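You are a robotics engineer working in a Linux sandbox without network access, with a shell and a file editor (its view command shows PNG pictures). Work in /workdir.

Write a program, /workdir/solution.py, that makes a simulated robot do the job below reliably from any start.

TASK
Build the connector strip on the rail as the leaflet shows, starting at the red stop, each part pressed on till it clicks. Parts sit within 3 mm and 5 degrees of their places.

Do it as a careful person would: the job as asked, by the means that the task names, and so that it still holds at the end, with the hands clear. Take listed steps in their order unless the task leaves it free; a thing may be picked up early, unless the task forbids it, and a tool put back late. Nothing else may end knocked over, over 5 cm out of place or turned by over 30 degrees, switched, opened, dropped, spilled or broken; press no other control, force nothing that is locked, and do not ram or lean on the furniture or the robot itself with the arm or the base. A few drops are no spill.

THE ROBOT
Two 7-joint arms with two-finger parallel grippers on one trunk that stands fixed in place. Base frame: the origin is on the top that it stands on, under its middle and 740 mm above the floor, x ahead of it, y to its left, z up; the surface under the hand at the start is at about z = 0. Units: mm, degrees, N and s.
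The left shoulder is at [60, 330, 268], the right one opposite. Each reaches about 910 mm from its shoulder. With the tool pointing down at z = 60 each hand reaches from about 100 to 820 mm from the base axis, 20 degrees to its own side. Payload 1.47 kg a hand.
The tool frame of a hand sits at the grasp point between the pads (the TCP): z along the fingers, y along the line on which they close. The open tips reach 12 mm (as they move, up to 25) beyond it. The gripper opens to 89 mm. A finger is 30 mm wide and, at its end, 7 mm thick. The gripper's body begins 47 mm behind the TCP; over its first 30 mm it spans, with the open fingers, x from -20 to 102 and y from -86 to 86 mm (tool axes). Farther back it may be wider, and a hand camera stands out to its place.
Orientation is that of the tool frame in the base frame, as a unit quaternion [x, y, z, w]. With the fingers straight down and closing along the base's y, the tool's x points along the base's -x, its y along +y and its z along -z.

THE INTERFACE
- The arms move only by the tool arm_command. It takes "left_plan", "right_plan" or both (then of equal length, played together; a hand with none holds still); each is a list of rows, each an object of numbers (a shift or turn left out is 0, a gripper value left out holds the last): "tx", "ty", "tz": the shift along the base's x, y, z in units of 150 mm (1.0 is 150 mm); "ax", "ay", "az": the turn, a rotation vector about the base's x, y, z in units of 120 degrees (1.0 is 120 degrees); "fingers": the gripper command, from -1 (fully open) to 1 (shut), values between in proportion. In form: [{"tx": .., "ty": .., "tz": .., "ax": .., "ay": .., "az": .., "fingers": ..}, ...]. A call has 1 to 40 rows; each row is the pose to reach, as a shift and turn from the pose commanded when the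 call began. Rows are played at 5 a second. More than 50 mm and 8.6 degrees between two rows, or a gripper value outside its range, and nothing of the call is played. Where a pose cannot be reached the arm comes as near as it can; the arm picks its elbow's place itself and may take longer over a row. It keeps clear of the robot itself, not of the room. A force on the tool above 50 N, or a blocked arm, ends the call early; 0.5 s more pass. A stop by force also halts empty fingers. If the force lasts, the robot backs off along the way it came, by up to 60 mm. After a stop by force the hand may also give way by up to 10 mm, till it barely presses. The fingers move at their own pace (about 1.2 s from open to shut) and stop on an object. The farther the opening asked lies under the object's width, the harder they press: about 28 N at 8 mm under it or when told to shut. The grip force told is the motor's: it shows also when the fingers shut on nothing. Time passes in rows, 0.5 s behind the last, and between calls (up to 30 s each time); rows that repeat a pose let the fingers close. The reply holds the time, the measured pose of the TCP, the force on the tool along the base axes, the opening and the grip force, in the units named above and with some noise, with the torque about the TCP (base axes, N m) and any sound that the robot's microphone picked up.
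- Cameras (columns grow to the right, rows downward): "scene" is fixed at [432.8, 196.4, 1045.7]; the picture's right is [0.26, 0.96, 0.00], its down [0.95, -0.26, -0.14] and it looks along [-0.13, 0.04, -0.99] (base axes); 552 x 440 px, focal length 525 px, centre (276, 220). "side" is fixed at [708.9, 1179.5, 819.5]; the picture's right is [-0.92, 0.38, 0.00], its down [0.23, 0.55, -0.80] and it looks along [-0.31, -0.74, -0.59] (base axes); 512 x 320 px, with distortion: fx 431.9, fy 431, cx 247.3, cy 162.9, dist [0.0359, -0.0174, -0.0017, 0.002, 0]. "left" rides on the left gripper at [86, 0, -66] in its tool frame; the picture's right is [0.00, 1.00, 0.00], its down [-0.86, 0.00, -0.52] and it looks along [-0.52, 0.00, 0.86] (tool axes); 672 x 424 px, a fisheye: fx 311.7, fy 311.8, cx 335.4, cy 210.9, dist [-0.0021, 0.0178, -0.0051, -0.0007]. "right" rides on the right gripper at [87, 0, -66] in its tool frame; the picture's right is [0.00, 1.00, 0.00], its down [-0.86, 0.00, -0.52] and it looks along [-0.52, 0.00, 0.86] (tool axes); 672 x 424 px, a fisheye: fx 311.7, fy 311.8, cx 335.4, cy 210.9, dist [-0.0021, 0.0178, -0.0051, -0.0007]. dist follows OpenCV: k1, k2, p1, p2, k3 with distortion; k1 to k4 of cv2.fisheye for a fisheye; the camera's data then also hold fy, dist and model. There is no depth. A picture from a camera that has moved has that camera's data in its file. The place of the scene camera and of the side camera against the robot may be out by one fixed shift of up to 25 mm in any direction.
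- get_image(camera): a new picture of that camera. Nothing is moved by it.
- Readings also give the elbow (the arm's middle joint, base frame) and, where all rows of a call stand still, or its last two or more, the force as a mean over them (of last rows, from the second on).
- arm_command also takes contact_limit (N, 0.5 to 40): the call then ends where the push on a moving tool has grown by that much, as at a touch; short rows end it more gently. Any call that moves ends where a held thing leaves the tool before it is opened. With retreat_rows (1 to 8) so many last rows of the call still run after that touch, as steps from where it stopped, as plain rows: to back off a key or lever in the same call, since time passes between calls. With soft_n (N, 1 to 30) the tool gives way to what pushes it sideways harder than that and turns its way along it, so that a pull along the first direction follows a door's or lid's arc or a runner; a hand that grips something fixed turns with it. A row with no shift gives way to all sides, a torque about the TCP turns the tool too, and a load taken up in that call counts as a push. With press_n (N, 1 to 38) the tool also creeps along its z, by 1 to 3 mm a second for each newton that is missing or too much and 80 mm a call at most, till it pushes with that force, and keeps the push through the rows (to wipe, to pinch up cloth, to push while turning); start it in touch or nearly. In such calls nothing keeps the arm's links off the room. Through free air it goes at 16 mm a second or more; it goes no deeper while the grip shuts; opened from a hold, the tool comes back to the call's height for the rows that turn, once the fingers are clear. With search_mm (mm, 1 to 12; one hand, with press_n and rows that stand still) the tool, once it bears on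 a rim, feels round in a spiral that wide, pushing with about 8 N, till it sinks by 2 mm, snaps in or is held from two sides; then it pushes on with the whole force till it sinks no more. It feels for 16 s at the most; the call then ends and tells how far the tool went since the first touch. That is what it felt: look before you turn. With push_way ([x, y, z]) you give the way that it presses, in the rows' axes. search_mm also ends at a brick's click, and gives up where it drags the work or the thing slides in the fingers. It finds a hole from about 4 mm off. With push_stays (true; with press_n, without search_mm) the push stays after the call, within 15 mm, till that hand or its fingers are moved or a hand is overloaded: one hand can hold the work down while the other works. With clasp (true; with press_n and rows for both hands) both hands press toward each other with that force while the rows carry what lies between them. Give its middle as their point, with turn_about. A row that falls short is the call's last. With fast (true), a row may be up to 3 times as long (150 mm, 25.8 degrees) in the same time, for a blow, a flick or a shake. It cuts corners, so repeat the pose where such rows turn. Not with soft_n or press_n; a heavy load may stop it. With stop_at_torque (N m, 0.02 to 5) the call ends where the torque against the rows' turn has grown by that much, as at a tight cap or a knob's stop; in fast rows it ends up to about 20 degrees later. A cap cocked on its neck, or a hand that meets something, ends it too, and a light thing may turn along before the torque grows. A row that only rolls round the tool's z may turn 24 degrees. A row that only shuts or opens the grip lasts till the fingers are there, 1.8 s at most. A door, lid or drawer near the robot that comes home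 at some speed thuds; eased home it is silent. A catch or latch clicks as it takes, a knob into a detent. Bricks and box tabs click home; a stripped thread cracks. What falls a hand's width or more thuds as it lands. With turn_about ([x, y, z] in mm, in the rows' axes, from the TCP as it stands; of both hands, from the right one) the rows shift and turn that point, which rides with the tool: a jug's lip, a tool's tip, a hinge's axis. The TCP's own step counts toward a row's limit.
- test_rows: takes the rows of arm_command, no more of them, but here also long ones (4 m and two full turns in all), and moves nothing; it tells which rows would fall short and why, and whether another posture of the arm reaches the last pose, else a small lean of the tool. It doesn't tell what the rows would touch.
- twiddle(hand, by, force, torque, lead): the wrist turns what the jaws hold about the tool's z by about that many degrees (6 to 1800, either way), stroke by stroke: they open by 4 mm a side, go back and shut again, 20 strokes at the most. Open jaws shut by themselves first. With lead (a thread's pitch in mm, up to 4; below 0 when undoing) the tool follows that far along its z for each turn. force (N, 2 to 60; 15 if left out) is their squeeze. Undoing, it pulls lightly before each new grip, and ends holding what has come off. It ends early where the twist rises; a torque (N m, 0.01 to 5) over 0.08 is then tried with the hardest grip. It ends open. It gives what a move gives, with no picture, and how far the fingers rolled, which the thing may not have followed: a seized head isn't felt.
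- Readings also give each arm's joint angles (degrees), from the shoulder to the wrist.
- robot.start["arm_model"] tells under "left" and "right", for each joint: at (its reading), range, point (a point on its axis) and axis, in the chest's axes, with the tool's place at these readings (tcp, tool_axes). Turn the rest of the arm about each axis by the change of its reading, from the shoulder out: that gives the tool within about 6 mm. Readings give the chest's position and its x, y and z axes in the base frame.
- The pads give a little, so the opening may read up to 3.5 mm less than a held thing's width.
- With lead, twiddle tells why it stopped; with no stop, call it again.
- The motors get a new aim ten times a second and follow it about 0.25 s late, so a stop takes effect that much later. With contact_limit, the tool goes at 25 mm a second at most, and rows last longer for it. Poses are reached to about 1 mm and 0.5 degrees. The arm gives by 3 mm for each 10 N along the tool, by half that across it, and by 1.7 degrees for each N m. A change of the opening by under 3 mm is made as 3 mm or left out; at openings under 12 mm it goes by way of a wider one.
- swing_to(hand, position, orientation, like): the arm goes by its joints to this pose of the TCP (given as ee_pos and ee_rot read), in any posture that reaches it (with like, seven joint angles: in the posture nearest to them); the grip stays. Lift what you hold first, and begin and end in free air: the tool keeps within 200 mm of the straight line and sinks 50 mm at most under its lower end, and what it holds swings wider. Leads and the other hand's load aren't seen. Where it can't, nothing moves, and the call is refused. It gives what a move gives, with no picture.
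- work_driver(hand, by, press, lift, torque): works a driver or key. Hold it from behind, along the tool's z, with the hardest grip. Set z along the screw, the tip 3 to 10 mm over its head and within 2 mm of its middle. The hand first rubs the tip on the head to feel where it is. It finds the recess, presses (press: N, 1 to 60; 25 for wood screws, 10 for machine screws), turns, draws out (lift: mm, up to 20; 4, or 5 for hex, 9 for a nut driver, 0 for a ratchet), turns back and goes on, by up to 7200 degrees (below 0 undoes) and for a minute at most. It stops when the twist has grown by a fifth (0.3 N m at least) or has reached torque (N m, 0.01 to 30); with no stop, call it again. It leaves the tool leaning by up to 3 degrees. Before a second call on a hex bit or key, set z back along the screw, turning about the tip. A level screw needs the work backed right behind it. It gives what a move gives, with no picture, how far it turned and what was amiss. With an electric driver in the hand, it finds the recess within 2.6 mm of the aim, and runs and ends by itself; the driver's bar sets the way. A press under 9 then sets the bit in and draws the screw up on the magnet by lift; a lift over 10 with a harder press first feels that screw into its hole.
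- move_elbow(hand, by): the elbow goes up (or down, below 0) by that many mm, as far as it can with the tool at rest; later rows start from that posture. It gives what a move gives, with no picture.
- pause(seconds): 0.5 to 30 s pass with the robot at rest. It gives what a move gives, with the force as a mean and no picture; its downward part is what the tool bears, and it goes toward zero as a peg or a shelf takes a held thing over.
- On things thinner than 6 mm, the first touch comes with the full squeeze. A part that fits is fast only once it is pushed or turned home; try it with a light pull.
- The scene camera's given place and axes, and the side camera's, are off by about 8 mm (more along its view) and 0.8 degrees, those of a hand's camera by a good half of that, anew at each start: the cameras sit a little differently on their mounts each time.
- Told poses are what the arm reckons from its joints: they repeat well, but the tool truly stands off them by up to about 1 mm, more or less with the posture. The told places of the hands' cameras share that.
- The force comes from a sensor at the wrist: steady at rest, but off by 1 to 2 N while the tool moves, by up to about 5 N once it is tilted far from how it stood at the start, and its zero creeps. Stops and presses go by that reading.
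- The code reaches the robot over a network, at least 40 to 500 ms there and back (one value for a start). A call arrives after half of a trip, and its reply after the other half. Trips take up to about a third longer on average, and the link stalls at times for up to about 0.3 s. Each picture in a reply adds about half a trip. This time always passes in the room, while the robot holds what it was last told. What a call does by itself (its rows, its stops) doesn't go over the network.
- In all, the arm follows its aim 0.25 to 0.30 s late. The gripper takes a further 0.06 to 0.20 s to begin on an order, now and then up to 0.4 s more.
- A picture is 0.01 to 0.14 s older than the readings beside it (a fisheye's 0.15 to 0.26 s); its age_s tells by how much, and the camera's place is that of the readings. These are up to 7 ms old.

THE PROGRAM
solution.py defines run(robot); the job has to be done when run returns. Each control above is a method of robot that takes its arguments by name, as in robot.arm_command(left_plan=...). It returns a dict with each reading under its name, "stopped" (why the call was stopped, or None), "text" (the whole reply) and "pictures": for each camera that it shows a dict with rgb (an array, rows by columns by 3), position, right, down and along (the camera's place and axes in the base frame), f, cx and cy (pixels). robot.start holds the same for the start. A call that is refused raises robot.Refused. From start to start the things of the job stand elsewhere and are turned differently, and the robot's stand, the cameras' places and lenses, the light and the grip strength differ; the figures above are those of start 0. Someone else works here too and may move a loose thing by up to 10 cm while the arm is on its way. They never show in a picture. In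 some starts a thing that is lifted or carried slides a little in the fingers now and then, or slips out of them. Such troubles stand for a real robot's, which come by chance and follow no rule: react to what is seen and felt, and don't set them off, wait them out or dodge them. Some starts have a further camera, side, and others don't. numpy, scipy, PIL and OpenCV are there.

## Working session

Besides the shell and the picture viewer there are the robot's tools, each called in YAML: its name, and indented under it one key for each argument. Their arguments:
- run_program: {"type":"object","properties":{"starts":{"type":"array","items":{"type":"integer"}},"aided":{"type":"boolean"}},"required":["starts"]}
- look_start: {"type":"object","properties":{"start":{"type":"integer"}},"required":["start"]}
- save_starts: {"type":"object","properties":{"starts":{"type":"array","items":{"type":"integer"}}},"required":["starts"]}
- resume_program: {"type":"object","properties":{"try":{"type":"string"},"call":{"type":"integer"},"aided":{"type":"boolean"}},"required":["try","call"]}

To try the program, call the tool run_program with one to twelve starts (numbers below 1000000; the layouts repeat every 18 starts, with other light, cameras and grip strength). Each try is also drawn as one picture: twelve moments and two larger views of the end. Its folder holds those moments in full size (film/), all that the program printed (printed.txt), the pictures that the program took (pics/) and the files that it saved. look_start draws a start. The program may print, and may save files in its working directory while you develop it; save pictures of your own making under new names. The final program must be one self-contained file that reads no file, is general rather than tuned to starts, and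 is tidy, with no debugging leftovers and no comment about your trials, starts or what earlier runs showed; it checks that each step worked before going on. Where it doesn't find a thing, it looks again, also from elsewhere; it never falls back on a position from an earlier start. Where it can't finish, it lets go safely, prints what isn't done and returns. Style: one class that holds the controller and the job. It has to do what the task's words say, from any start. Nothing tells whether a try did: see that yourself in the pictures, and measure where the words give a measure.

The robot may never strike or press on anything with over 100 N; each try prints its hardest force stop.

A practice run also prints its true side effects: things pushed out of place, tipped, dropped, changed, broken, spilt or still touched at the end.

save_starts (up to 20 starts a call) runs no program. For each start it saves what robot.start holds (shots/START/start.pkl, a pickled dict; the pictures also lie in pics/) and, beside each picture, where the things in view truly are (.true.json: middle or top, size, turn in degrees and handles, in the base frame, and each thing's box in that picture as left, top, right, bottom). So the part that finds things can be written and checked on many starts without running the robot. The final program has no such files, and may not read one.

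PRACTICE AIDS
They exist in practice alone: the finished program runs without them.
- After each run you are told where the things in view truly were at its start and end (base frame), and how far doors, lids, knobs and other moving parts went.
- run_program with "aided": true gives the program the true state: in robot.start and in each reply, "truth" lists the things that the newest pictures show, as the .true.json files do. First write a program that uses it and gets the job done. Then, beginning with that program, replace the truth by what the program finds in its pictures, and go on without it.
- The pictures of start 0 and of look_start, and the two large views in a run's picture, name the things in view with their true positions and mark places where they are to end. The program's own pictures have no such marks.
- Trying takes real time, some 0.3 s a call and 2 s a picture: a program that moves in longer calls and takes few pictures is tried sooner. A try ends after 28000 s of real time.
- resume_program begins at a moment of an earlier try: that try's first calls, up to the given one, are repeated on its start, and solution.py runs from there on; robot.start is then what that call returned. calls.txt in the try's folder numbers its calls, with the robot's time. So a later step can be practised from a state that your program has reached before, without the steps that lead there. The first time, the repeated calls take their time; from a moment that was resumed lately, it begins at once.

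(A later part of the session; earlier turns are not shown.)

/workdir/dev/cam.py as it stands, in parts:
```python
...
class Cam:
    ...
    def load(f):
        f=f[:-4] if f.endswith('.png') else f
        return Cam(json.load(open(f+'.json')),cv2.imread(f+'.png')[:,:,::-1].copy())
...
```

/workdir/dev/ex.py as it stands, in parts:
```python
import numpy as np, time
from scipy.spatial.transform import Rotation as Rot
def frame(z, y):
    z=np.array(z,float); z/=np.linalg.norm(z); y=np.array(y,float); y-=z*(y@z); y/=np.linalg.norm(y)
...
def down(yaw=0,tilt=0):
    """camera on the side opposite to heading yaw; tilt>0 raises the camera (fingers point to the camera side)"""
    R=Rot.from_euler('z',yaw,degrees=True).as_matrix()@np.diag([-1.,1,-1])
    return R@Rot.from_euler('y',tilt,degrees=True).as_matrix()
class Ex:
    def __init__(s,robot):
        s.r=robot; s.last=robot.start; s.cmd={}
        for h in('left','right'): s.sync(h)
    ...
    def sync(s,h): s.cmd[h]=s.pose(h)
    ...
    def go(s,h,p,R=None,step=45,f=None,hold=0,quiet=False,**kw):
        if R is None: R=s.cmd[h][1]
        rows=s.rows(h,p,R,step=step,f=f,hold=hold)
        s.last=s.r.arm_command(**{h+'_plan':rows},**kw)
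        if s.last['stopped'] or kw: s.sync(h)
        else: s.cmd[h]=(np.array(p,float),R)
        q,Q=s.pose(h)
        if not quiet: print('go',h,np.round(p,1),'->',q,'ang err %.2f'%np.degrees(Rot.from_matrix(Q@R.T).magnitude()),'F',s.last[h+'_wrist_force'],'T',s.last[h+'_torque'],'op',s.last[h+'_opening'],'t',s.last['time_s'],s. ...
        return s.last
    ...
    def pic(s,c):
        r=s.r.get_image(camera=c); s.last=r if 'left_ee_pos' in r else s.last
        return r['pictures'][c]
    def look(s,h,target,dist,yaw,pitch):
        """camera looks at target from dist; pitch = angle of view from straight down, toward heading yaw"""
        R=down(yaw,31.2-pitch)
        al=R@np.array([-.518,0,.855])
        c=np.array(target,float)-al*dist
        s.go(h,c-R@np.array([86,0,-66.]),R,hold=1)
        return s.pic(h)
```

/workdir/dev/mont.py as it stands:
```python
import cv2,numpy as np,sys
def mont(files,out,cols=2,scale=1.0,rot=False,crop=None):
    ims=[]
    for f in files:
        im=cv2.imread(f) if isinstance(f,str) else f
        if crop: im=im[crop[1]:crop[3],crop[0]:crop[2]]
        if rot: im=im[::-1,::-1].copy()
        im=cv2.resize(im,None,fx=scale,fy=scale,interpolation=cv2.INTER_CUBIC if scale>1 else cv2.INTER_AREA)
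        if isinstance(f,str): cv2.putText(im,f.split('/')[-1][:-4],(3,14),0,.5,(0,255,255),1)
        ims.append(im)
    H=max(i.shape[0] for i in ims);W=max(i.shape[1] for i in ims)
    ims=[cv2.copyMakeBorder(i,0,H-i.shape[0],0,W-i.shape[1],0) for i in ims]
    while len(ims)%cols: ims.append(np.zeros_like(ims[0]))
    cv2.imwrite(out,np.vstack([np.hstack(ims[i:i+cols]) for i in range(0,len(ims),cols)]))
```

View /workdir/tmp/a.png

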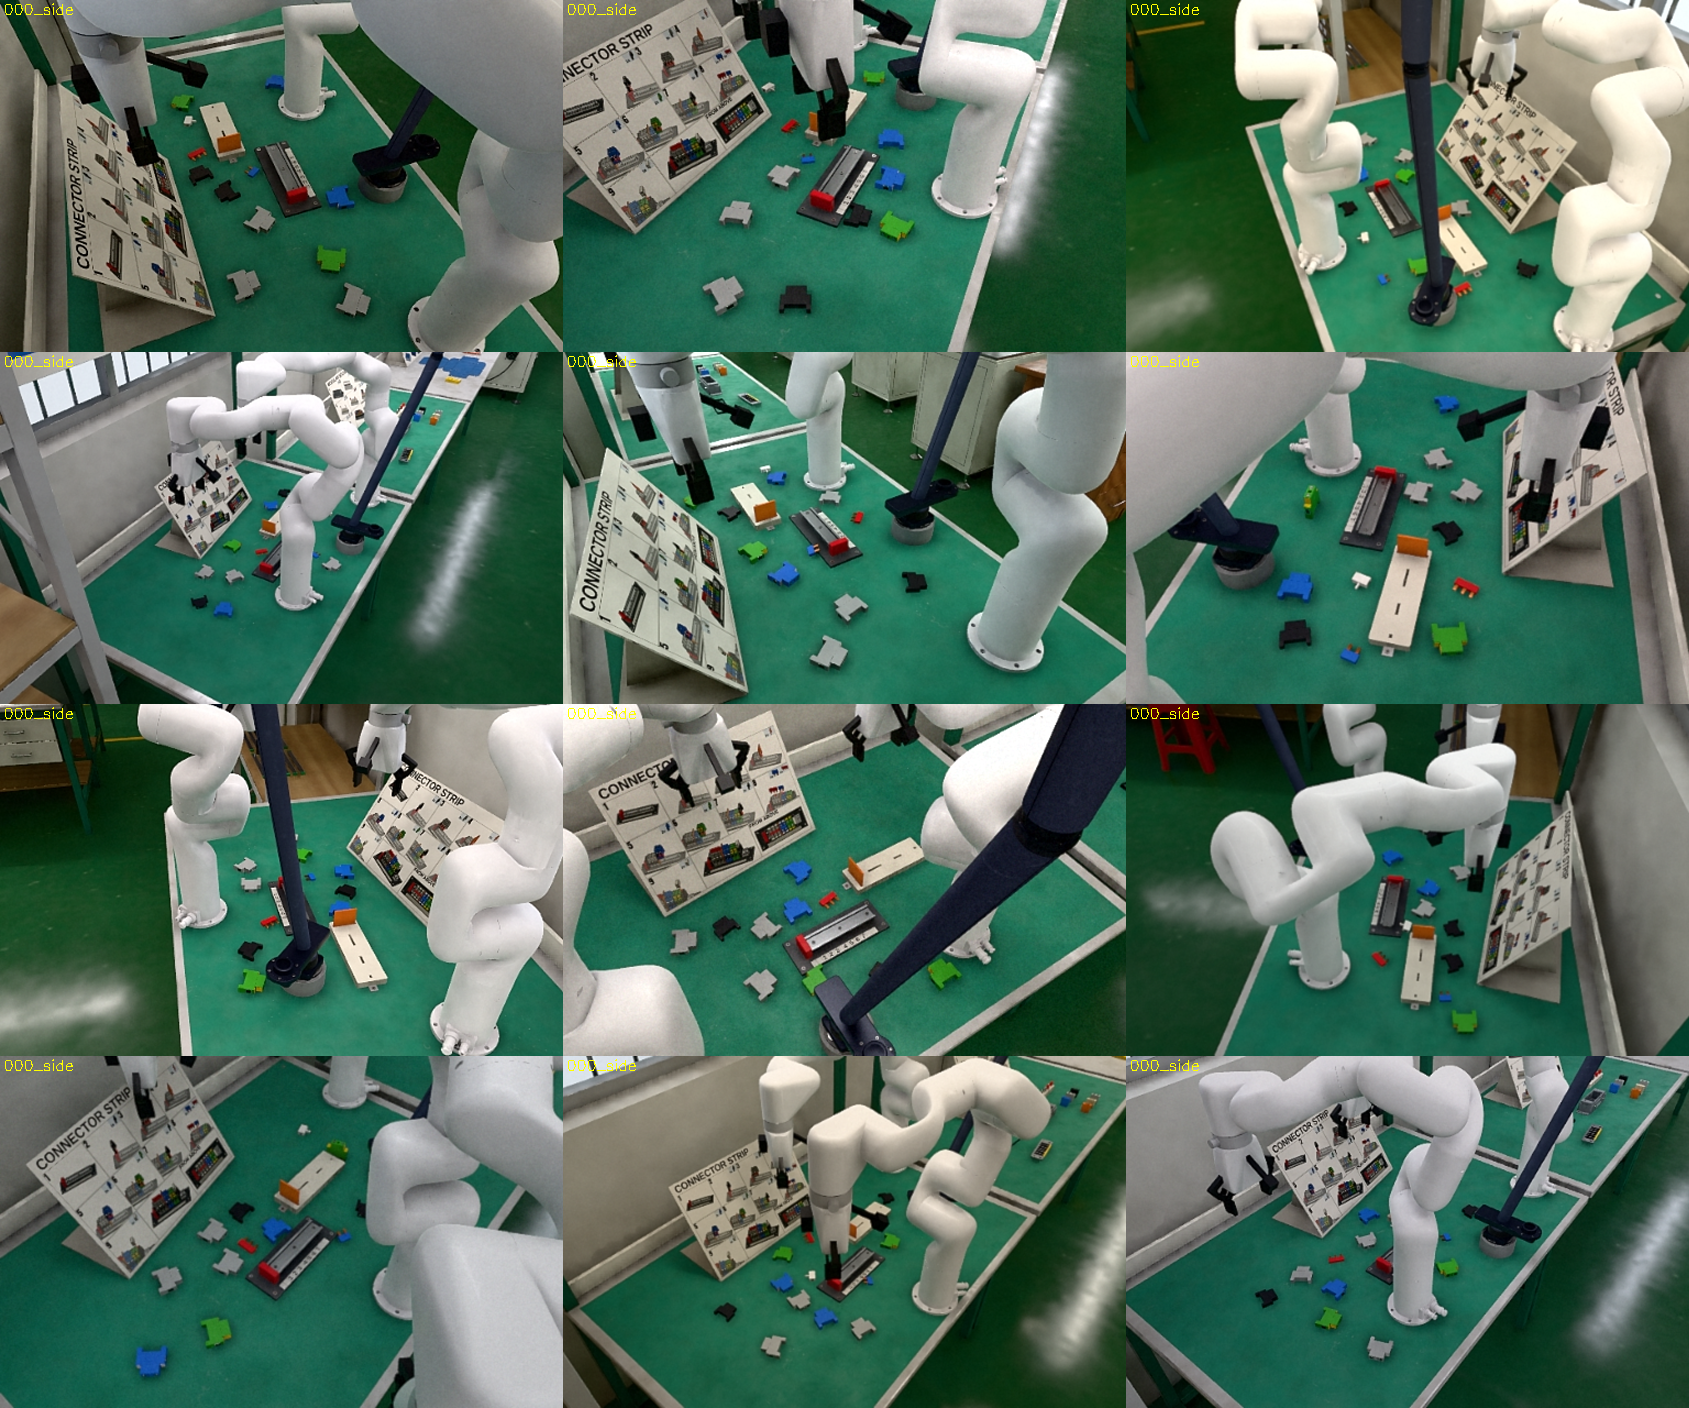

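```bash
cd /workdir; cat runs/004_start1/calls.txt | tr '\n' ';'; cat > solution.py <<'E'
def run(robot):
    print(robot.start['text'])
    print(list(robot.start.keys()), list(robot.start['pictures'].keys()))
    robot.get_image(camera='side'); robot.get_image(camera='scene')
E
cat > tmp/k0.py <<'E'
import pickle,numpy as np
from scipy.spatial.transform import Rotation as Rot
np.set_printoptions(precision=2,suppress=True,linewidth=150)
for i in (0,7):
  s=pickle.load(open(f'shots/{i}/start.pkl','rb'))
  for h in('left','right'):
    m=s['arm_model'][h]; P=np.array(m['point']);A=np.array(m['axis']);q=np.radians(m['at']);t=np.array(m['tcp']);T=np.array(m['tool_axes']).T
    for j in range(7):
        R=Rot.from_rotvec(-q[j]*A[j]/np.linalg.norm(A[j])).as_matrix()
        t=R@(t-P[j])+P[j];T=R@T
        for k in range(j+1,7): P[k]=R@(P[k]-P[j])+P[j];A[k]=R@A[k]
    print(h);print(np.hstack([P,A]));print(t,T.round(3).tolist())
E
python3 tmp/k0.py
```

```text
1 2.0 s arm_command;2 4.6 s arm_command;3 6.4 s arm_command;4 6.4 s get_image;5 8.8 s arm_command;6 8.9 s get_image;7 12.1 s arm_command;8 12.2 s get_image;9 13.8 s arm_command;10 13.8 s get_image;11 14.6 s arm_command;12 14.7 s get_image;13 17.9 s arm_command;14 18.0 s get_image;15 19.1 s arm_command;16 19.1 s get_image;17 20.8 s arm_command;18 20.8 s get_image;19 23.9 s arm_command;20 24.0 s get_image;21 25.8 s arm_command;22 28.0 s arm_command;23 28.1 s get_image;24 29.8 s arm_command;25 31.5 s arm_command;26 31.5 s get_image;27 34.7 s arm_command;28 36.1 s arm_command;29 38.2 s arm_command;left
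[[ 60.   330.     0.     0.     0.    -1.  ]
 [ 60.   330.     0.    -0.     1.     0.  ]
 [ 60.01 329.94 293.05  -0.     0.    -1.  ]
 [112.53 329.98 293.02  -0.     1.     0.  ]
 [ 35.05 329.96 635.5   -0.     0.    -1.  ]
 [ 35.05 329.96 635.5   -0.     1.     0.  ]
 [-40.87 329.91 732.5   -0.     0.    -1.  ]]
[-40.86 329.89 882.3 ] [[-1.0, 0.0, 0.0], [-0.0, -1.0, -0.0], [0.0, -0.0, 1.0]]
right
[[  60.   -330.      0.      0.      0.      1.  ]
 [  60.   -330.      0.     -0.      1.      0.  ]
 [  59.96 -329.97  293.04   -0.     -0.      1.  ]
 [ 112.47 -330.05  293.08   -0.      1.     -0.  ]
 [  35.01 -330.    635.6     0.      0.      1.  ]
 [  35.01 -330.    635.6    -0.      1.     -0.  ]
 [ -41.04 -330.02  732.65    0.      0.      1.  ]]
[ -41.06 -329.97  882.45] [[-1.0, 0.0, 0.0], [-0.0, -1.0, 0.0], [0.0, 0.0, 1.0]]
left
[[ 60.   330.     0.     0.     0.    -1.  ]
 [ 60.   330.     0.    -0.     1.     0.  ]
 [ 60.   329.99 293.05   0.     0.    -1.  ]
 [112.52 330.04 292.98   0.     1.    -0.  ]
 [ 34.97 329.95 635.47   0.     0.    -1.  ]
 [ 34.97 329.95 635.47   0.     1.    -0.  ]
 [-41.02 330.06 732.43   0.    -0.    -1.  ]]
[-41.05 330.14 882.23] [[-1.0, -0.0, -0.0], [0.0, -1.0, 0.0], [-0.0, 0.0, 1.0]]
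right
[[  60.   -330.      0.      0.      0.      1.  ]
 [  60.   -330.      0.     -0.      1.      0.  ]
 [  59.96 -330.06  293.04   -0.     -0.      1.  ]
 [ 112.52 -330.01  293.03   -0.      1.     -0.  ]
 [  34.97 -330.01  635.53   -0.     -0.      1.  ]
 [  34.97 -330.01  635.53   -0.      1.      0.  ]
 [ -40.96 -329.97  732.56   -0.     -0.      1.  ]]
[ -40.91 -330.01  882.36] [[-1.0, 0.0, -0.0], [-0.0, -1.0, -0.0], [-0.0, -0.0, 1.0]]
```

resume_program:
  try: "runs/004_start1"
  call: 22

```text
start 1: the program ran to its end; ended at 28 s after 2 calls; force stops 0; side effects: none; picture: runs/005_start1/film.png
truly, at the start (base frame, mm): end clamp middle [380.0, -171.0, 6.0], turned -80.0 degrees; phase terminal middle [362.0, 132.0, 8.0], turned -177.0 degrees; phase terminal middle [288.0, 4.0, 8.0], turned 129.0 degrees; phase terminal middle [185.0, 231.0, 8.0], turned 136.0 degrees; partition plate middle [293.0, -215.0, 34.0], turned -90.0 degrees; neutral terminal middle [92.0, -445.0, 8.0], turned -119.0 degrees; neutral terminal middle [105.0, 3.0, 8.0], turned -10.0 degrees; earth terminal middle [187.0, 138.0, 8.0], turned 61.0 degrees; earth terminal middle [366.0, -446.0, 8.0], turned -31.0 degrees; end clamp middle [335.0, -99.0, 6.0], turned 13.0 degrees; plug-in bridge middle [369.0, -238.0, 4.0], turned 17.0 degrees; plug-in bridge middle [263.0, -142.0, 4.0], turned -142.0 degrees; marker tag middle [360.0, -365.0, 6.0], turned 158.0 degrees; leaflet middle [532.0, -34.0, 133.0], turned -88.0 degrees
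truly, at the end (base frame, mm): end clamp middle [380.0, -171.0, 6.0], turned -80.0 degrees; phase terminal middle [362.0, 132.0, 8.0], turned -177.0 degrees; phase terminal middle [288.0, 4.0, 8.0], turned 129.0 degrees; phase terminal middle [185.0, 231.0, 8.0], turned 136.0 degrees; partition plate middle [293.0, -215.0, 34.0], turned -90.0 degrees; neutral terminal middle [92.0, -445.0, 8.0], turned -119.0 degrees; neutral terminal middle [105.0, 3.0, 8.0], turned -10.0 degrees; earth terminal middle [187.0, 138.0, 8.0], turned 61.0 degrees; earth terminal middle [366.0, -446.0, 8.0], turned -31.0 degrees; end clamp middle [335.0, -99.0, 6.0], turned 13.0 degrees; plug-in bridge middle [369.0, -238.0, 4.0], turned 17.0 degrees; plug-in bridge middle [263.0, -142.0, 4.0], turned -142.0 degrees; marker tag middle [360.0, -365.0, 6.0], turned 158.0 degrees; leaflet middle [532.0, -34.0, 133.0], turned -88.0 degrees
time_s: 28.0
left_ee_pos: [328.3, -72.7, 80.3]
left_ee_rot: [0.614, 0.772, -0.102, 0.126]
left_wrist_force: [0.1, 0.1, 0.0]
left_torque: [-0.03, 0.01, 0.01]
left_opening: 88.9
left_gripper_force: 0.0
left_joint angles: [-28.1, 97.2, 96.3, 133.2, -99.4, 82.8, -152.6]
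left_elbow: [341.9, 420.9, 237.0]
right_ee_pos: [300.7, -518.0, 330.5]
right_ee_rot: [0.0, 1.0, 0.0, -0.001]
right_wrist_force: [0.1, 0.4, -0.1]
right_torque: [-0.06, 0.02, 0.0]
right_opening: 88.9
right_gripper_force: 0.1
right_joint angles: [52.1, -71.0, -43.6, 125.3, -44.6, 111.8, -165.2]
right_elbow: [-73.9, -561.1, 399.0]
left joints allow a turn about the tool's z of: [20.0, -330.0]
the left upper arm leant on something, up to 50 N
chest position: [0.3, -0.0, 268.0]
chest axes: [[1.0, -0.0001, 0.0], [0.0001, 1.0, 0.0], [0.0, 0.0, 1.0]]
hardest press of base, trunk or arm so far: 141 N
stops so far: 1
['stopped', 'text', 'time_s', 'left_ee_pos', 'left_ee_rot', 'left_wrist_force', 'left_torque', 'left_opening', 'left_gripper_force', 'left_joint angles', 'left_elbow', 'right_ee_pos', 'right_ee_rot', 'right_wrist_force', 'right_torque', 'right_opening', 'right_gripper_force', 'right_joint angles', 'right_elbow', "left joints allow a turn about the tool's z of", 'the left upper arm leant on something, up to 50 N', 'chest position', 'chest axes', 'hardest press of base, trunk or arm so far', 'stops so far', 'pictures', 'arm_model'] []
```

```bash
cd /workdir; cat > dev/kin.py <<'E'
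import numpy as np
from scipy.spatial.transform import Rotation as Rot
def rodr(axis,ang):
    K=np.array([[0,-axis[2],axis[1]],[axis[2],0,-axis[0]],[-axis[1],axis[0],0]])
    return np.eye(3)+np.sin(ang)[...,None,None]*K+(1-np.cos(ang))[...,None,None]*(K@K)
class Arm:
    def __init__(s,m,chest):
        P=np.array(m['point'],float)+chest;A=np.array(m['axis'],float);A/=np.linalg.norm(A,axis=1)[:,None]
        q=np.radians(m['at']);t=np.array(m['tcp'])+chest;T=np.array(m['tool_axes']).T
        for j in range(7):
            R=rodr(A[j],-q[j]); t=R@(t-P[j])+P[j];T=R@T
            P[j+1:]=(P[j+1:]-P[j])@R.T+P[j];A[j+1:]=A[j+1:]@R.T
        s.P,s.A,s.t,s.T=P,A,t,Rot.from_matrix(T).as_matrix(); s.lim=np.radians(m['range'])
    def fk(s,q):
        q=np.atleast_2d(q);n=len(q);R=np.tile(np.eye(3),(n,1,1));o=np.zeros((n,3));P=[];A=[]
        for j in range(7):
            p=R@s.P[j]+o;P.append(p);A.append(R@s.A[j])
            R=R@rodr(s.A[j],q[:,j]);o=p-R@s.P[j]
        return R@s.t+o,R@s.T,np.stack(P,1),np.stack(A,1)
    def ik(s,p,R,q,w=np.ones(7),it=30):
        q=np.array(np.atleast_2d(q),float)
        for _ in range(it):
            t,T,P,A=s.fk(q)
            e=np.hstack([(p-t)/300,Rot.from_matrix(R@T.transpose(0,2,1)).as_rotvec()])
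            n=np.linalg.norm(e,axis=1)
            if n.max()<1e-5:break
            e*=np.minimum(1,.4/np.maximum(n,1e-9))[:,None]
            J=np.concatenate([np.cross(A,t[:,None]-P)/300,A],2).transpose(0,2,1)*w
            q+=w*(J.transpose(0,2,1)@np.linalg.solve(J@J.transpose(0,2,1)+1e-4*np.eye(6),e[...,None]))[...,0]
        return q,n
    def nominal(s,p,R,j3=0):
        az=np.arctan2(*(np.array(p)-246*R[:,2]-s.P[0])[1::-1])*s.A[0,2]
        q0=np.array([[az,0,np.radians(j3),1.5,0,1.5,a] for a in np.radians([-120,0,120])])
        q,n=s.ik(np.array(p,float),R,q0,np.array([1,1,0,1,1,1,1.]),60)
        q[:,[0,4,6]]=(q[:,[0,4,6]]+np.pi)%(2*np.pi)-np.pi
        ok=(n<1e-3)&(q>s.lim[:,0]).all(1)&(q<s.lim[:,1]).all(1)
        if not ok.any(): return None
        q=q[ok]; return q[np.argmin(abs(q[:,4]))]
E
cat > dev/rec.py <<'E'
import pickle,time
class Rec:
    """logs every call and reply (without pixels) to log.pkl"""
    def __init__(s,robot):
        s._r=robot; s.Refused=robot.Refused; s.start=robot.start; s._f=open('log.pkl','wb'); s._n=0; s._put('start',{},robot.start)
    def _put(s,name,kw,r):
        if isinstance(r,dict):
            r=dict(r); r['pictures']={c:{k:v for k,v in p.items() if k!='rgb'} for c,p in r.get('pictures',{}).items()}
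        pickle.dump((s._n,name,kw,r,time.time()),s._f); s._f.flush()
    def __getattr__(s,name):
        def call(**kw):
            s._n+=1
            try: r=getattr(s._r,name)(**kw)
            except s.Refused as e:
                s._put(name,kw,str(e)); raise
            s._put(name,kw,r); return r
        return call
def load(run):
    out=[]
    with open(f'{run}/log.pkl','rb') as f:
        while True:
            try: out.append(pickle.load(f))
            except EOFError: return out
E
python3 - <<'E'
import re
s=open('dev/ex.py').read()
s=s.replace("import numpy as np, time","import numpy as np, time\nfrom kin import Arm\nfrom rec import Rec")
s=s.replace("s.r=robot; s.last=robot.start; s.cmd={}","s.r=Rec(robot); s.last=robot.start; s.cmd={}; s.arm={h:Arm(robot.start['arm_model'][h],np.array(robot.start['chest position'])) for h in('left','right')}")
s=s.replace("if s.last['stopped'] or kw: s.sync(h)","if s.last['stopped'] or 'out of reach' in s.last['text'] or kw: s.sync(h)")
s=s.replace("'time_s'))])","'time_s','left joints','right joints'))],'q',s.last[h+'_joint angles'])")
s=s.replace("        s.go(h,c-R@np.array([86,0,-66.]),R,hold=1)\n        return s.pic(h)","        p=c-R@np.array([86,0,-66.])\n        if s.to(h,p,R): return s.pic(h)")
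s+='''
    def swing(s,h,p,R):
        q=s.arm[h].nominal(p,R)
        try: s.last=s.r.swing_to(hand=h,position=[float(x) for x in p],orientation=[float(x) for x in Rot.from_matrix(R).as_quat()],like=[float(x) for x in np.degrees(q)])
        except s.r.Refused as e: print('refused',e); return False
        s.sync(h); print('swing',np.round(p),s.last[h+'_ee_pos'],np.degrees(q).round(1),s.last[h+'_joint angles'],s.last['time_s'],[l for l in s.last['text'].split('\\n') if not l.startswith(('left_','right_','chest','time_s','left joints','right joints'))]); return True
    def to(s,h,p,R,z=170):
        p=np.array(p,float); q=s.arm[h].nominal(p,R); up=np.array([p[0],p[1],max(z,p[2])]); q2=s.arm[h].nominal(up,R)
        if q is None or q2 is None or max(abs(q[6]),abs(q2[6]))>np.radians(160): print('skip',p,q); return False
        c=s.cmd[h][0]
        if c[2]<z-1: s.go(h,[c[0],c[1],z],quiet=True)
        if not s.swing(h,up,R): return False
        s.go(h,p,R,hold=2); return True
'''
open('dev/ex.py','w').write(s)
E
cat > solution.py <<'E'
import sys; sys.path.insert(0,'/workdir/dev')
from ex import *
def run(robot):
    e=Ex(robot); L='left'; Rr='right'
    e.go(L,[330,9,330])
    e.to(Rr,[330,-520,330],down(60))
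    e.look(L,[222,-75,10],230,0,0)
    e.look(L,[222,-75,10],230,60,10)
    e.look(L,[222,-75,10],230,120,10)
    e.look(L,[222,-75,10],230,180,10)
    e.look(L,[222,-40,10],170,180,45)
    e.look(L,[222,-20,20],150,90,60)
    e.look(L,[335,-99,4],150,0,0)
    e.look(L,[335,-99,6],170,103,50)
    e.look(L,[105,3,6],160,180,50)
    e.to(L,[270,230,60],down(90))
    for op in(88.8,70,54,42,34,20,8,0):
        e.go(L,[270,230,32],f=1-2*op/88.8,hold=6,quiet=True)
        r=e.go(L,[270,230,0],contact_limit=3,step=1.,quiet=True)
        r=e.r.pause(seconds=0.5); print(op,r['left_ee_pos'],r['left_wrist_force'],r['left_opening'])
        e.go(L,[270,230,32],quiet=True)
        e.pic(L)
    for p in([222,-75],[222+22,-75],[222,5],[222+40,-75]):
        e.to(L,[*p,75],down(90),z=110)
        r=e.go(L,[*p,20],contact_limit=3,step=1.5)
        r=e.r.pause(seconds=0.5); print(p,r['left_ee_pos'],r['left_wrist_force'],r['left_opening'])
        e.pic(L)
    e.to(L,[300,330,300],down(90))
    e.look(Rr,[293,-215,34],190,90,50)
    e.look(Rr,[293,-260,34],190,90,0)
    e.look(Rr,[293,-260,34],190,180,20)
    e.look(Rr,[369,-238,4],170,90,0)
    e.look(Rr,[360,-365,4],170,90,0)
    e.look(Rr,[360,-365,4],150,135,30)
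E
```

```text
(no output)
```

run_program:
  starts: [1]

```text
start 1: the program ran to its end; ended at 191 s after 131 calls; force stops 0; side effects: none; picture: runs/006_start1/film.png
truly, at the start (base frame, mm): end clamp middle [380.0, -171.0, 6.0], turned -80.0 degrees; phase terminal middle [362.0, 132.0, 8.0], turned -177.0 degrees; phase terminal middle [288.0, 4.0, 8.0], turned 129.0 degrees; phase terminal middle [185.0, 231.0, 8.0], turned 136.0 degrees; partition plate middle [293.0, -215.0, 34.0], turned -90.0 degrees; neutral terminal middle [92.0, -445.0, 8.0], turned -119.0 degrees; neutral terminal middle [105.0, 3.0, 8.0], turned -10.0 degrees; earth terminal middle [187.0, 138.0, 8.0], turned 61.0 degrees; earth terminal middle [366.0, -446.0, 8.0], turned -31.0 degrees; end clamp middle [335.0, -99.0, 6.0], turned 13.0 degrees; plug-in bridge middle [369.0, -238.0, 4.0], turned 17.0 degrees; plug-in bridge middle [263.0, -142.0, 4.0], turned -142.0 degrees; marker tag middle [360.0, -365.0, 6.0], turned 158.0 degrees; leaflet middle [532.0, -34.0, 133.0], turned -88.0 degrees
truly, at the end (base frame, mm): end clamp middle [380.0, -171.0, 6.0], turned -80.0 degrees; phase terminal middle [362.0, 132.0, 8.0], turned -177.0 degrees; phase terminal middle [288.0, 4.0, 8.0], turned 129.0 degrees; phase terminal middle [185.0, 231.0, 8.0], turned 136.0 degrees; partition plate middle [293.0, -215.0, 34.0], turned -90.0 degrees; neutral terminal middle [92.0, -445.0, 8.0], turned -119.0 degrees; neutral terminal middle [105.0, 3.0, 8.0], turned -10.0 degrees; earth terminal middle [187.0, 138.0, 8.0], turned 61.0 degrees; earth terminal middle [366.0, -446.0, 8.0], turned -31.0 degrees; end clamp middle [335.0, -99.0, 6.0],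 turned 13.0 degrees; plug-in bridge middle [369.0, -238.0, 4.0], turned 17.0 degrees; plug-in bridge middle [263.0, -142.0, 4.0], turned -142.0 degrees; marker tag middle [360.0, -365.0, 6.0], turned 158.0 degrees; leaflet middle [532.0, -34.0, 133.0], turned -88.0 degrees
: the force on the tool changed by as much as was asked; the commanded pose now lies on the row's line, as far along as the tool got"] q [61.0, 18.0, 2.4, 132.4, -1.6, 29.6, -25.2]
[262, -75] [262.2, -75.4, 24.2] [0.2, 0.0, 0.2] 0.0
swing [300. 330. 300.] [299.7, 330.4, 300.3] [  0.  -48.5   0.  143.8  -0.   84.6 -90. ] [0.1, -48.3, -0.1, 143.7, -0.1, 84.7, -90.0] 162.0 []
go left [300. 330. 300.] -> [300.5 329.3 299.9] ang err 0.23 F [0.2, -0.1, -0.1] T [0.02, 0.04, 0.0] op 0.0 t 163.2  [] q [0.2, -48.2, -0.1, 143.7, -0.1, 84.6, -89.9]
swing [ 293. -258.  170.] [292.5, -257.2, 170.0] [  1.4 -47.3   0.  166.2  21.3  62.3  81.1] [1.7, -47.5, -0.3, 166.3, 21.2, 62.2, 81.4] 164.8 []
go right [ 293.  -257.8  121.3] -> [ 293.7 -258.4  121.4] ang err 0.20 F [0.2, 0.0, 1.1] T [-0.07, 0.03, 0.01] op 88.9 t 166.1  [] q [3.2, -40.7, -0.5, 171.3, 24.3, 50.9, 77.2]
swing [ 293. -221.  170.] [292.5, -220.6, 170.3] [ 44.4 -20.8   0.  148.4 -22.4  76.4 144.4] [41.5, -20.9, 2.7, 148.4, -21.5, 76.1, 143.7] 169.2 []
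go right [ 293.  -220.7  122.9] -> [ 293.1 -220.5  122.3] ang err 0.19 F [-0.6, 0.7, -0.6] T [-0.14, -0.08, 0.05] op 88.9 t 170.6  [] q [40.3, -14.9, 3.2, 152.0, -23.3, 67.3, 146.7]
swing [ 286. -260.  170.] [286.6, -259.7, 169.7] [ 20.4 -60.6   0.  173.1  -4.6  57.1  22.6] [20.0, -60.3, 0.4, 173.0, -4.0, 56.9, 21.9] 174.8 []
go right [ 286.4 -260.   131. ] -> [ 286.  -260.   130.9] ang err 0.26 F [-0.1, 0.7, 1.1] T [-0.11, 0.02, -0.02] op 88.9 t 176.0  [] q [19.5, -56.7, 0.8, 178.3, -4.2, 47.9, 22.9]
swing [ 369. -199.  170.] [369.4, -198.6, 170.0] [ 38.7  -6.7   0.  135.4 -24.9  73.6 140.6] [36.8, -6.5, 1.9, 135.2, -24.8, 73.6, 140.5] 180.2 []
go right [ 369.  -198.7   72.9] -> [ 368.5 -199.3   72.5] ang err 0.18 F [-0.6, 0.5, -0.5] T [-0.11, -0.08, 0.05] op 88.9 t 181.8  [] q [35.5, 5.2, 1.8, 140.3, -29.2, 58.4, 148.1]
swing [ 360. -326.  170.] [359.8, -325.9, 169.8] [ 21.1 -21.5   0.  150.4 -31.7  66.9 127.8] [19.2, -21.4, 1.6, 150.4, -31.1, 66.6, 127.3] 184.3 []
go right [ 360.  -325.7   72.9] -> [ 359.6 -325.6   72.8] ang err 0.13 F [-0.5, 0.5, -0.5] T [-0.1, -0.07, 0.05] op 88.9 t 185.9  [] q [16.2, -6.6, 2.1, 155.1, -39.8, 49.9, 139.4]
swing [ 353. -358.  170.] [353.3, -358.1, 169.9] [ -5.  -32.4   0.  156.6  -0.9  55.   40.5] [-5.5, -32.4, 0.4, 156.6, -0.5, 54.8, 40.3] 189.7 []
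go right [ 353.2 -358.2   66.1] -> [ 352.4 -358.5   66.4] ang err 0.41 F [-0.1, 0.3, 0.6] T [-0.05, -0.01, 0.0] op 88.9 t 191.3  [] q [-6.0, -16.0, 0.9, 164.6, -1.3, 30.5, 40.7]
```

```bash
cd /workdir; cut -c1-330 runs/006_start1/printed.txt; ls runs/006_start1 runs/006_start1/pics | grep -v json | tr '\n' ' '
```

```text
go left [330   9 330] -> [329.1   9.1 329.9] ang err 0.11 F [0.2, -0.1, -0.2] T [0.02, 0.04, 0.01] op 88.9 t 1.4  [] q [31.9, -12.3, 16.1, 112.6, 3.4, 79.1, -133.0]
swing [ 330. -520.  330.] [330.5, -519.8, 329.8] [-35.2 -29.    0.  127.4   0.   81.7  84.8] [-34.5, -28.8, -0.4, 127.2, -0.3, 81.7, 85.3] 6.5 []
go right [ 330. -520.  330.] -> [ 329.9 -520.5  330. ] ang err 0.19 F [0.1, 0.2, 0.0] T [-0.03, 0.01, 0.0] op 88.9 t 7.7  [] q [-34.5, -28.9, -0.5, 127.3, -0.4, 81.7, 85.1]
swing [261. -75. 170.] [261.4, -75.6, 169.8] [  51.7   14.6    0.   109.4   24.6   77.7 -138.3] [50.1, 14.7, 1.8, 109.3, 24.0, 77.5, -137.6] 9.2 []
go left [261.3 -75.  138.9] -> [261.4 -73.9 139. ] ang err 0.43 F [0.0, -0.1, -0.1] T [0.0, 0.0, 0.0] op 88.9 t 10.4  [] q [49.6, 17.1, 2.3, 111.5, 24.6, 73.5, -140.1]
swing [230. -61. 170.] [230.0, -60.2, 170.0] [ 59.8 -10.    0.  141.7  28.6  41.  -80.8] [58.4, -10.0, 1.2, 141.7, 28.9, 41.2, -81.0] 13.2 []
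go left [230.2 -60.8 143.8] -> [230.7 -61.  143.6] ang err 0.14 F [-0.1, -0.3, -0.2] T [0.03, 0.0, 0.01] op 88.9 t 14.3  [] q [58.9, -6.7, 1.4, 143.0, 31.6, 37.1, -84.2]
swing [214. -61. 170.] [213.5, -60.9, 170.1] [ 69.1 -16.7   0.  152.2  -8.2  23.7  16.1] [67.6, -16.7, 1.6, 152.2, -7.5, 23.8, 15.5] 17.9 []
go left [213.8 -60.8 143.8] -> [213.9 -60.4 143.5] ang err 0.35 F [0.0, 0.1, 0.1] T [-0.01, 0.01, 0.0] op 88.9 t 19.1  [] q [66.9, -13.0, 1.9, 154.2, -8.1, 17.8, 16.0]
swing [206. -75. 170.] [205.7, -75.1, 170.3] [ 78.9  -5.5   0.  135.6 -28.   49.2  97.2] [77.8, -5.4, 1.1, 135.4, -27.8, 49.4, 96.9] 22.4 []
go left [205.7 -75.  143.8] -> [205.8 -74.9 143.1] ang err 0.37 F [0.0, 0.2, -0.1] T [-0.03, 0.0, -0.01] op 88.9 t 23.5  [] q [77.0, -2.8, 1.1, 137.4, -29.7, 44.8, 99.2]
swing [243. -40. 170.] [243.3, -39.6, 170.4] [ 58.   -1.4   0.  127.8  13.3  61.6  50.8] [68.4, -1.4, -10.5, 127.8, 13.1, 61.6, 50.9] 26.1 []
go left [242.9 -40.   86.6] -> [242.2 -40.5  86.3] ang err 0.23 F [-0.1, -0.2, 0.0] T [0.02, -0.01, 0.0] op 88.9 t 27.5  [] q [67.7, 7.6, -9.0, 132.6, 17.2, 48.7, 46.2]
swing [222. -43. 170.] [222.0, -43.3, 170.4] [ 71.7  13.6   0.  109.   -8.7  85.1 -15.4] [69.8, 13.8, 2.1, 108.6, -9.1, 85.4, -15.3] 30.7 []
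go left [222.  -42.7  78.5] -> [221.7 -41.9  78.2] ang err 0.19 F [0.2, 0.0, 0.0] T [0.0, 0.02, 0.0] op 88.9 t 32.2  [] q [71.9, 21.3, -0.6, 114.6, -9.3, 71.8, -13.6]
swing [374. -99. 170.] [375.2, -98.8, 169.9] [  44.2   32.8    0.    82.1   21.2   88.6 -140.8] [40.6, 33.3, 4.8, 81.7, 19.0, 88.4, -139.5] 36.7 []
go left [374.3 -99.   52.9] -> [373.4 -99.1  53.2] ang err 0.54 F [-0.1, -0.2, -0.3] T [0.03, 0.01, -0.02] op 88.9 t 38.3  [] q [42.3, 41.1, 3.5, 88.4, 19.9, 74.1, -143.7]
swing [ 341. -126.  170.] [341.4, -125.5, 169.8] [ 60.7  30.6   0.   83.1  -5.2  84.5 -15. ] [59.6, 30.4, 1.3, 83.3, -5.8, 84.3, -14.7] 43.1 []
go left [ 341.2 -125.8   80.5] -> [ 341.2 -125.7   80.1] ang err 0.10 F [-0.2, 0.0, -0.3] T [0.01, -0.03, -0.01] op 88.9 t 44.5  [] q [59.2, 36.2, 1.7, 89.3, -6.6, 72.7, -13.3]
swing [125.   3. 170.] [124.8, 2.6, 169.5] [ 68.2 -17.1   0.  144.5  20.   61.3  57.2] [66.7, -17.0, 1.4, 144.5, 20.5, 61.3, 56.6] 47.7 []
go left [124.9   3.   74. ] -> [125.4   3.5  74.2] ang err 0.26 F [0.0, 0.0, -0.1] T [0.01, 0.0, 0.0] op 88.9 t 49.3  [] q [67.1, -4.3, 2.8, 150.2, 26.1, 44.0, 49.5]
swing [270. 230. 170.] [269.4, 230.3, 169.4] [ 25.5 -48.4   0.  165.2  -0.   63.3 -64.5] [25.9, -48.5, -0.6, 165.3, -0.3, 63.2, -64.3] 53.8 []
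go left [270. 230.  60.] -> [270.2 229.8  60.1] ang err 0.23 F [-0.1, -0.1, -0.1] T [0.02, -0.01, 0.0] op 88.9 t 55.4  [] q [26.0, -29.2, -0.6, 175.6, -0.9, 33.7, -63.7]
88.8 [270.6, 229.5, 26.8] [0.4, -0.2, 0.3] 88.9
70 [270.2, 230.0, 24.5] [0.3, -0.1, 0.5] 70.0
54 [270.2, 230.2, 22.1] [0.1, -0.2, 0.1] 53.9
42 [270.2, 230.1, 23.9] [0.1, 0.0, 0.1] 42.0
34 [270.2, 229.9, 24.8] [0.0, -0.2, 0.4] 33.9
20 [270.0, 229.7, 25.2] [0.2, -0.1, 0.1] 19.9
8 [269.9, 230.2, 25.0] [0.0, -0.2, 0.1] 8.0
0 [269.2, 230.5, 24.1] [-0.1, -0.1, 0.1] 0.0
swing [222. -75. 110.] [222.9, -73.8, 109.3] [ 68.2   3.7   0.  133.7   0.   42.5 -21.8] [61.6, 3.6, 6.6, 134.1, -0.8, 42.2, -21.5] 112.8 []
go left [222. -75.  75.] -> [221.1 -75.8  75.6] ang err 0.47 F [0.1, -0.2, -0.1] T [0.04, 0.03, 0.0] op 0.0 t 114.8  [] q [61.5, 8.4, 6.8, 134.8, -1.5, 37.2, -20.3]
go left [222 -75  20] -> [221.5 -76.5  43.7] ang err 0.56 F [-0.1, 0.3, 0.6] T [0.0, 0.01, 0.0] op 0.0 t 120.2 stopped in row 24 (left hand): the force on the tool changed by as much as was asked; the commanded pose now lies on the row's line, as far along as the tool got ["stopped in row 24 (left hand): the force on the tool ch
[222, -75] [221.5, -76.6, 43.7] [0.0, 0.0, 0.2] 0.0
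swing [244. -75. 110.] [244.1, -74.7, 110.1] [ 65.6   5.2   0.  131.9   0.   42.9 -24.4] [63.8, 5.1, 1.8, 132.1, -0.4, 42.7, -24.0] 123.2 []
go left [244. -75.  75.] -> [244.  -75.   74.7] ang err 0.28 F [-0.1, -0.1, 0.0] T [0.01, -0.01, 0.0] op 0.0 t 124.3  [] q [63.5, 9.5, 2.1, 133.5, -0.8, 36.9, -23.7]
go left [244 -75  20] -> [244.  -75.8  24.4] ang err 0.28 F [0.2, -0.3, 0.1] T [0.05, 0.04, 0.0] op 0.0 t 132.3 stopped in row 37 (left hand): the force on the tool changed by as much as was asked; the commanded pose now lies on the row's line, as far along as the tool got ["stopped in row 37 (left hand): the force on the tool c
[244, -75] [244.0, -75.7, 24.4] [0.2, -0.3, 0.1] 0.0
swing [222.   5. 110.] [222.4, 5.2, 110.4] [ 63.6  -9.3   0.  148.5  -0.   40.8 -26.4] [60.3, -9.3, 3.2, 148.5, 1.0, 40.7, -27.2] 135.6 []
go left [222.   5.  75.] -> [221.2   4.5  74.7] ang err 0.16 F [0.1, 0.0, -0.1] T [0.0, 0.02, 0.0] op 0.0 t 136.7  [] q [60.0, -3.8, 3.7, 150.2, 0.3, 33.6, -26.5]
go left [222   5  20] -> [221.8   4.6  32.2] ang err 0.23 F [-0.1, 0.4, 1.7] T [0.01, 0.04, 0.02] op 0.0 t 143.5 stopped in row 31 (left hand): the force on the tool changed by as much as was asked; the commanded pose now lies on the row's line, as far along as the tool got ["stopped in row 31 (left hand): the force on the tool 
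[222, 5] [221.8, 4.6, 32.2] [0.2, -0.3, 0.3] 0.0
swing [262. -75. 110.] [262.3, -74.3, 109.6] [ 63.5   6.5   0.  130.3   0.   43.2 -26.5] [58.1, 6.5, 5.4, 130.4, -1.0, 43.2, -25.8] 147.6 []
go left [262. -75.  75.] -> [262.3 -75.7  75.3] ang err 0.16 F [0.2, 0.1, -0.1] T [-0.01, 0.04, 0.0] op 0.0 t 149.6  [] q [61.4, 10.9, 2.2, 131.5, -0.7, 37.7, -25.8]
go left [262 -75  20] -> [262.2 -75.5  24.2] ang err 0.23 F [0.1, -0.1, 0.3] T [-0.01, 0.03, 0.0] op 0.0 t 157.4 stopped in row 37 (left hand): the force on the tool changed by as much as was asked; the commanded pose now lies on the row's line, as far along as the tool got ["stopped in row 37 (left hand): the force on the tool 
[262, -75] [262.2, -75.4, 24.2] [0.2, 0.0, 0.2] 0.0
swing [300. 330. 300.] [299.7, 330.4, 300.3] [  0.  -48.5   0.  143.8  -0.   84.6 -90. ] [0.1, -48.3, -0.1, 143.7, -0.1, 84.7, -90.0] 162.0 []
go left [300. 330. 300.] -> [300.5 329.3 299.9] ang err 0.23 F [0.2, -0.1, -0.1] T [0.02, 0.04, 0.0] op 0.0 t 163.2  [] q [0.2, -48.2, -0.1, 143.7, -0.1, 84.6, -89.9]
swing [ 293. -258.  170.] [292.5, -257.2, 170.0] [  1.4 -47.3   0.  166.2  21.3  62.3  81.1] [1.7, -47.5, -0.3, 166.3, 21.2, 62.2, 81.4] 164.8 []
go right [ 293.  -257.8  121.3] -> [ 293.7 -258.4  121.4] ang err 0.20 F [0.2, 0.0, 1.1] T [-0.07, 0.03, 0.01] op 88.9 t 166.1  [] q [3.2, -40.7, -0.5, 171.3, 24.3, 50.9, 77.2]
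swing [ 293. -221.  170.] [292.5, -220.6, 170.3] [ 44.4 -20.8   0.  148.4 -22.4  76.4 144.4] [41.5, -20.9, 2.7, 148.4, -21.5, 76.1, 143.7] 169.2 []
go right [ 293.  -220.7  122.9] -> [ 293.1 -220.5  122.3] ang err 0.19 F [-0.6, 0.7, -0.6] T [-0.14, -0.08, 0.05] op 88.9 t 170.6  [] q [40.3, -14.9, 3.2, 152.0, -23.3, 67.3, 146.7]
swing [ 286. -260.  170.] [286.6, -259.7, 169.7] [ 20.4 -60.6   0.  173.1  -4.6  57.1  22.6] [20.0, -60.3, 0.4, 173.0, -4.0, 56.9, 21.9] 174.8 []
go right [ 286.4 -260.   131. ] -> [ 286.  -260.   130.9] ang err 0.26 F [-0.1, 0.7, 1.1] T [-0.11, 0.02, -0.02] op 88.9 t 176.0  [] q [19.5, -56.7, 0.8, 178.3, -4.2, 47.9, 22.9]
swing [ 369. -199.  170.] [369.4, -198.6, 170.0] [ 38.7  -6.7   0.  135.4 -24.9  73.6 140.6] [36.8, -6.5, 1.9, 135.2, -24.8, 73.6, 140.5] 180.2 []
go right [ 369.  -198.7   72.9] -> [ 368.5 -199.3   72.5] ang err 0.18 F [-0.6, 0.5, -0.5] T [-0.11, -0.08, 0.05] op 88.9 t 181.8  [] q [35.5, 5.2, 1.8, 140.3, -29.2, 58.4, 148.1]
swing [ 360. -326.  170.] [359.8, -325.9, 169.8] [ 21.1 -21.5   0.  150.4 -31.7  66.9 127.8] [19.2, -21.4, 1.6, 150.4, -31.1, 66.6, 127.3] 184.3 []
go right [ 360.  -325.7   72.9] -> [ 359.6 -325.6   72.8] ang err 0.13 F [-0.5, 0.5, -0.5] T [-0.1, -0.07, 0.05] op 88.9 t 185.9  [] q [16.2, -6.6, 2.1, 155.1, -39.8, 49.9, 139.4]
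swing [ 353. -358.  170.] [353.3, -358.1, 169.9] [ -5.  -32.4   0.  156.6  -0.9  55.   40.5] [-5.5, -32.4, 0.4, 156.6, -0.5, 54.8, 40.3] 189.7 []
go right [ 353.2 -358.2   66.1] -> [ 352.4 -358.5   66.4] ang err 0.41 F [-0.1, 0.3, 0.6] T [-0.05, -0.01, 0.0] op 88.9 t 191.3  [] q [-6.0, -16.0, 0.9, 164.6, -1.3, 30.5, 40.7]
runs/006_start1: calls.txt film film.png log.pkl pics printed.txt solution.py  runs/006_start1/pics: 000_left.png 000_right.png 000_scene.png 000_side.png 007_left.png 012_left.png 017_left.png 021_left.png 026_left.png 031_left.png 036_left.png 041_left.png 046_left.png 056_left.png 062_left.png 068_left.png 074_left.png 080_left.png 086_left.png 092_left.png 098_left.png 106_left.png 113_left.png 120_left.png 127_left.png 134_right.png 138_right.png 143_right.png 147_right.png 152_right.png 156_right.png 
```

```bash
cd /workdir; python3 -c "
import sys; sys.path.insert(0,'dev')
from mont import *
p='runs/006_start1/pics/%03d_left.png'; q='runs/006_start1/pics/%03d_right.png'
mont([p%i for i in(26,31,41,46,106,120)],'tmp/a.png',2,1.3)
mont([q%i for i in(134,138,143,147,152,156)],'tmp/b.png',2,1.3)
"
```

```text
(no output)
```

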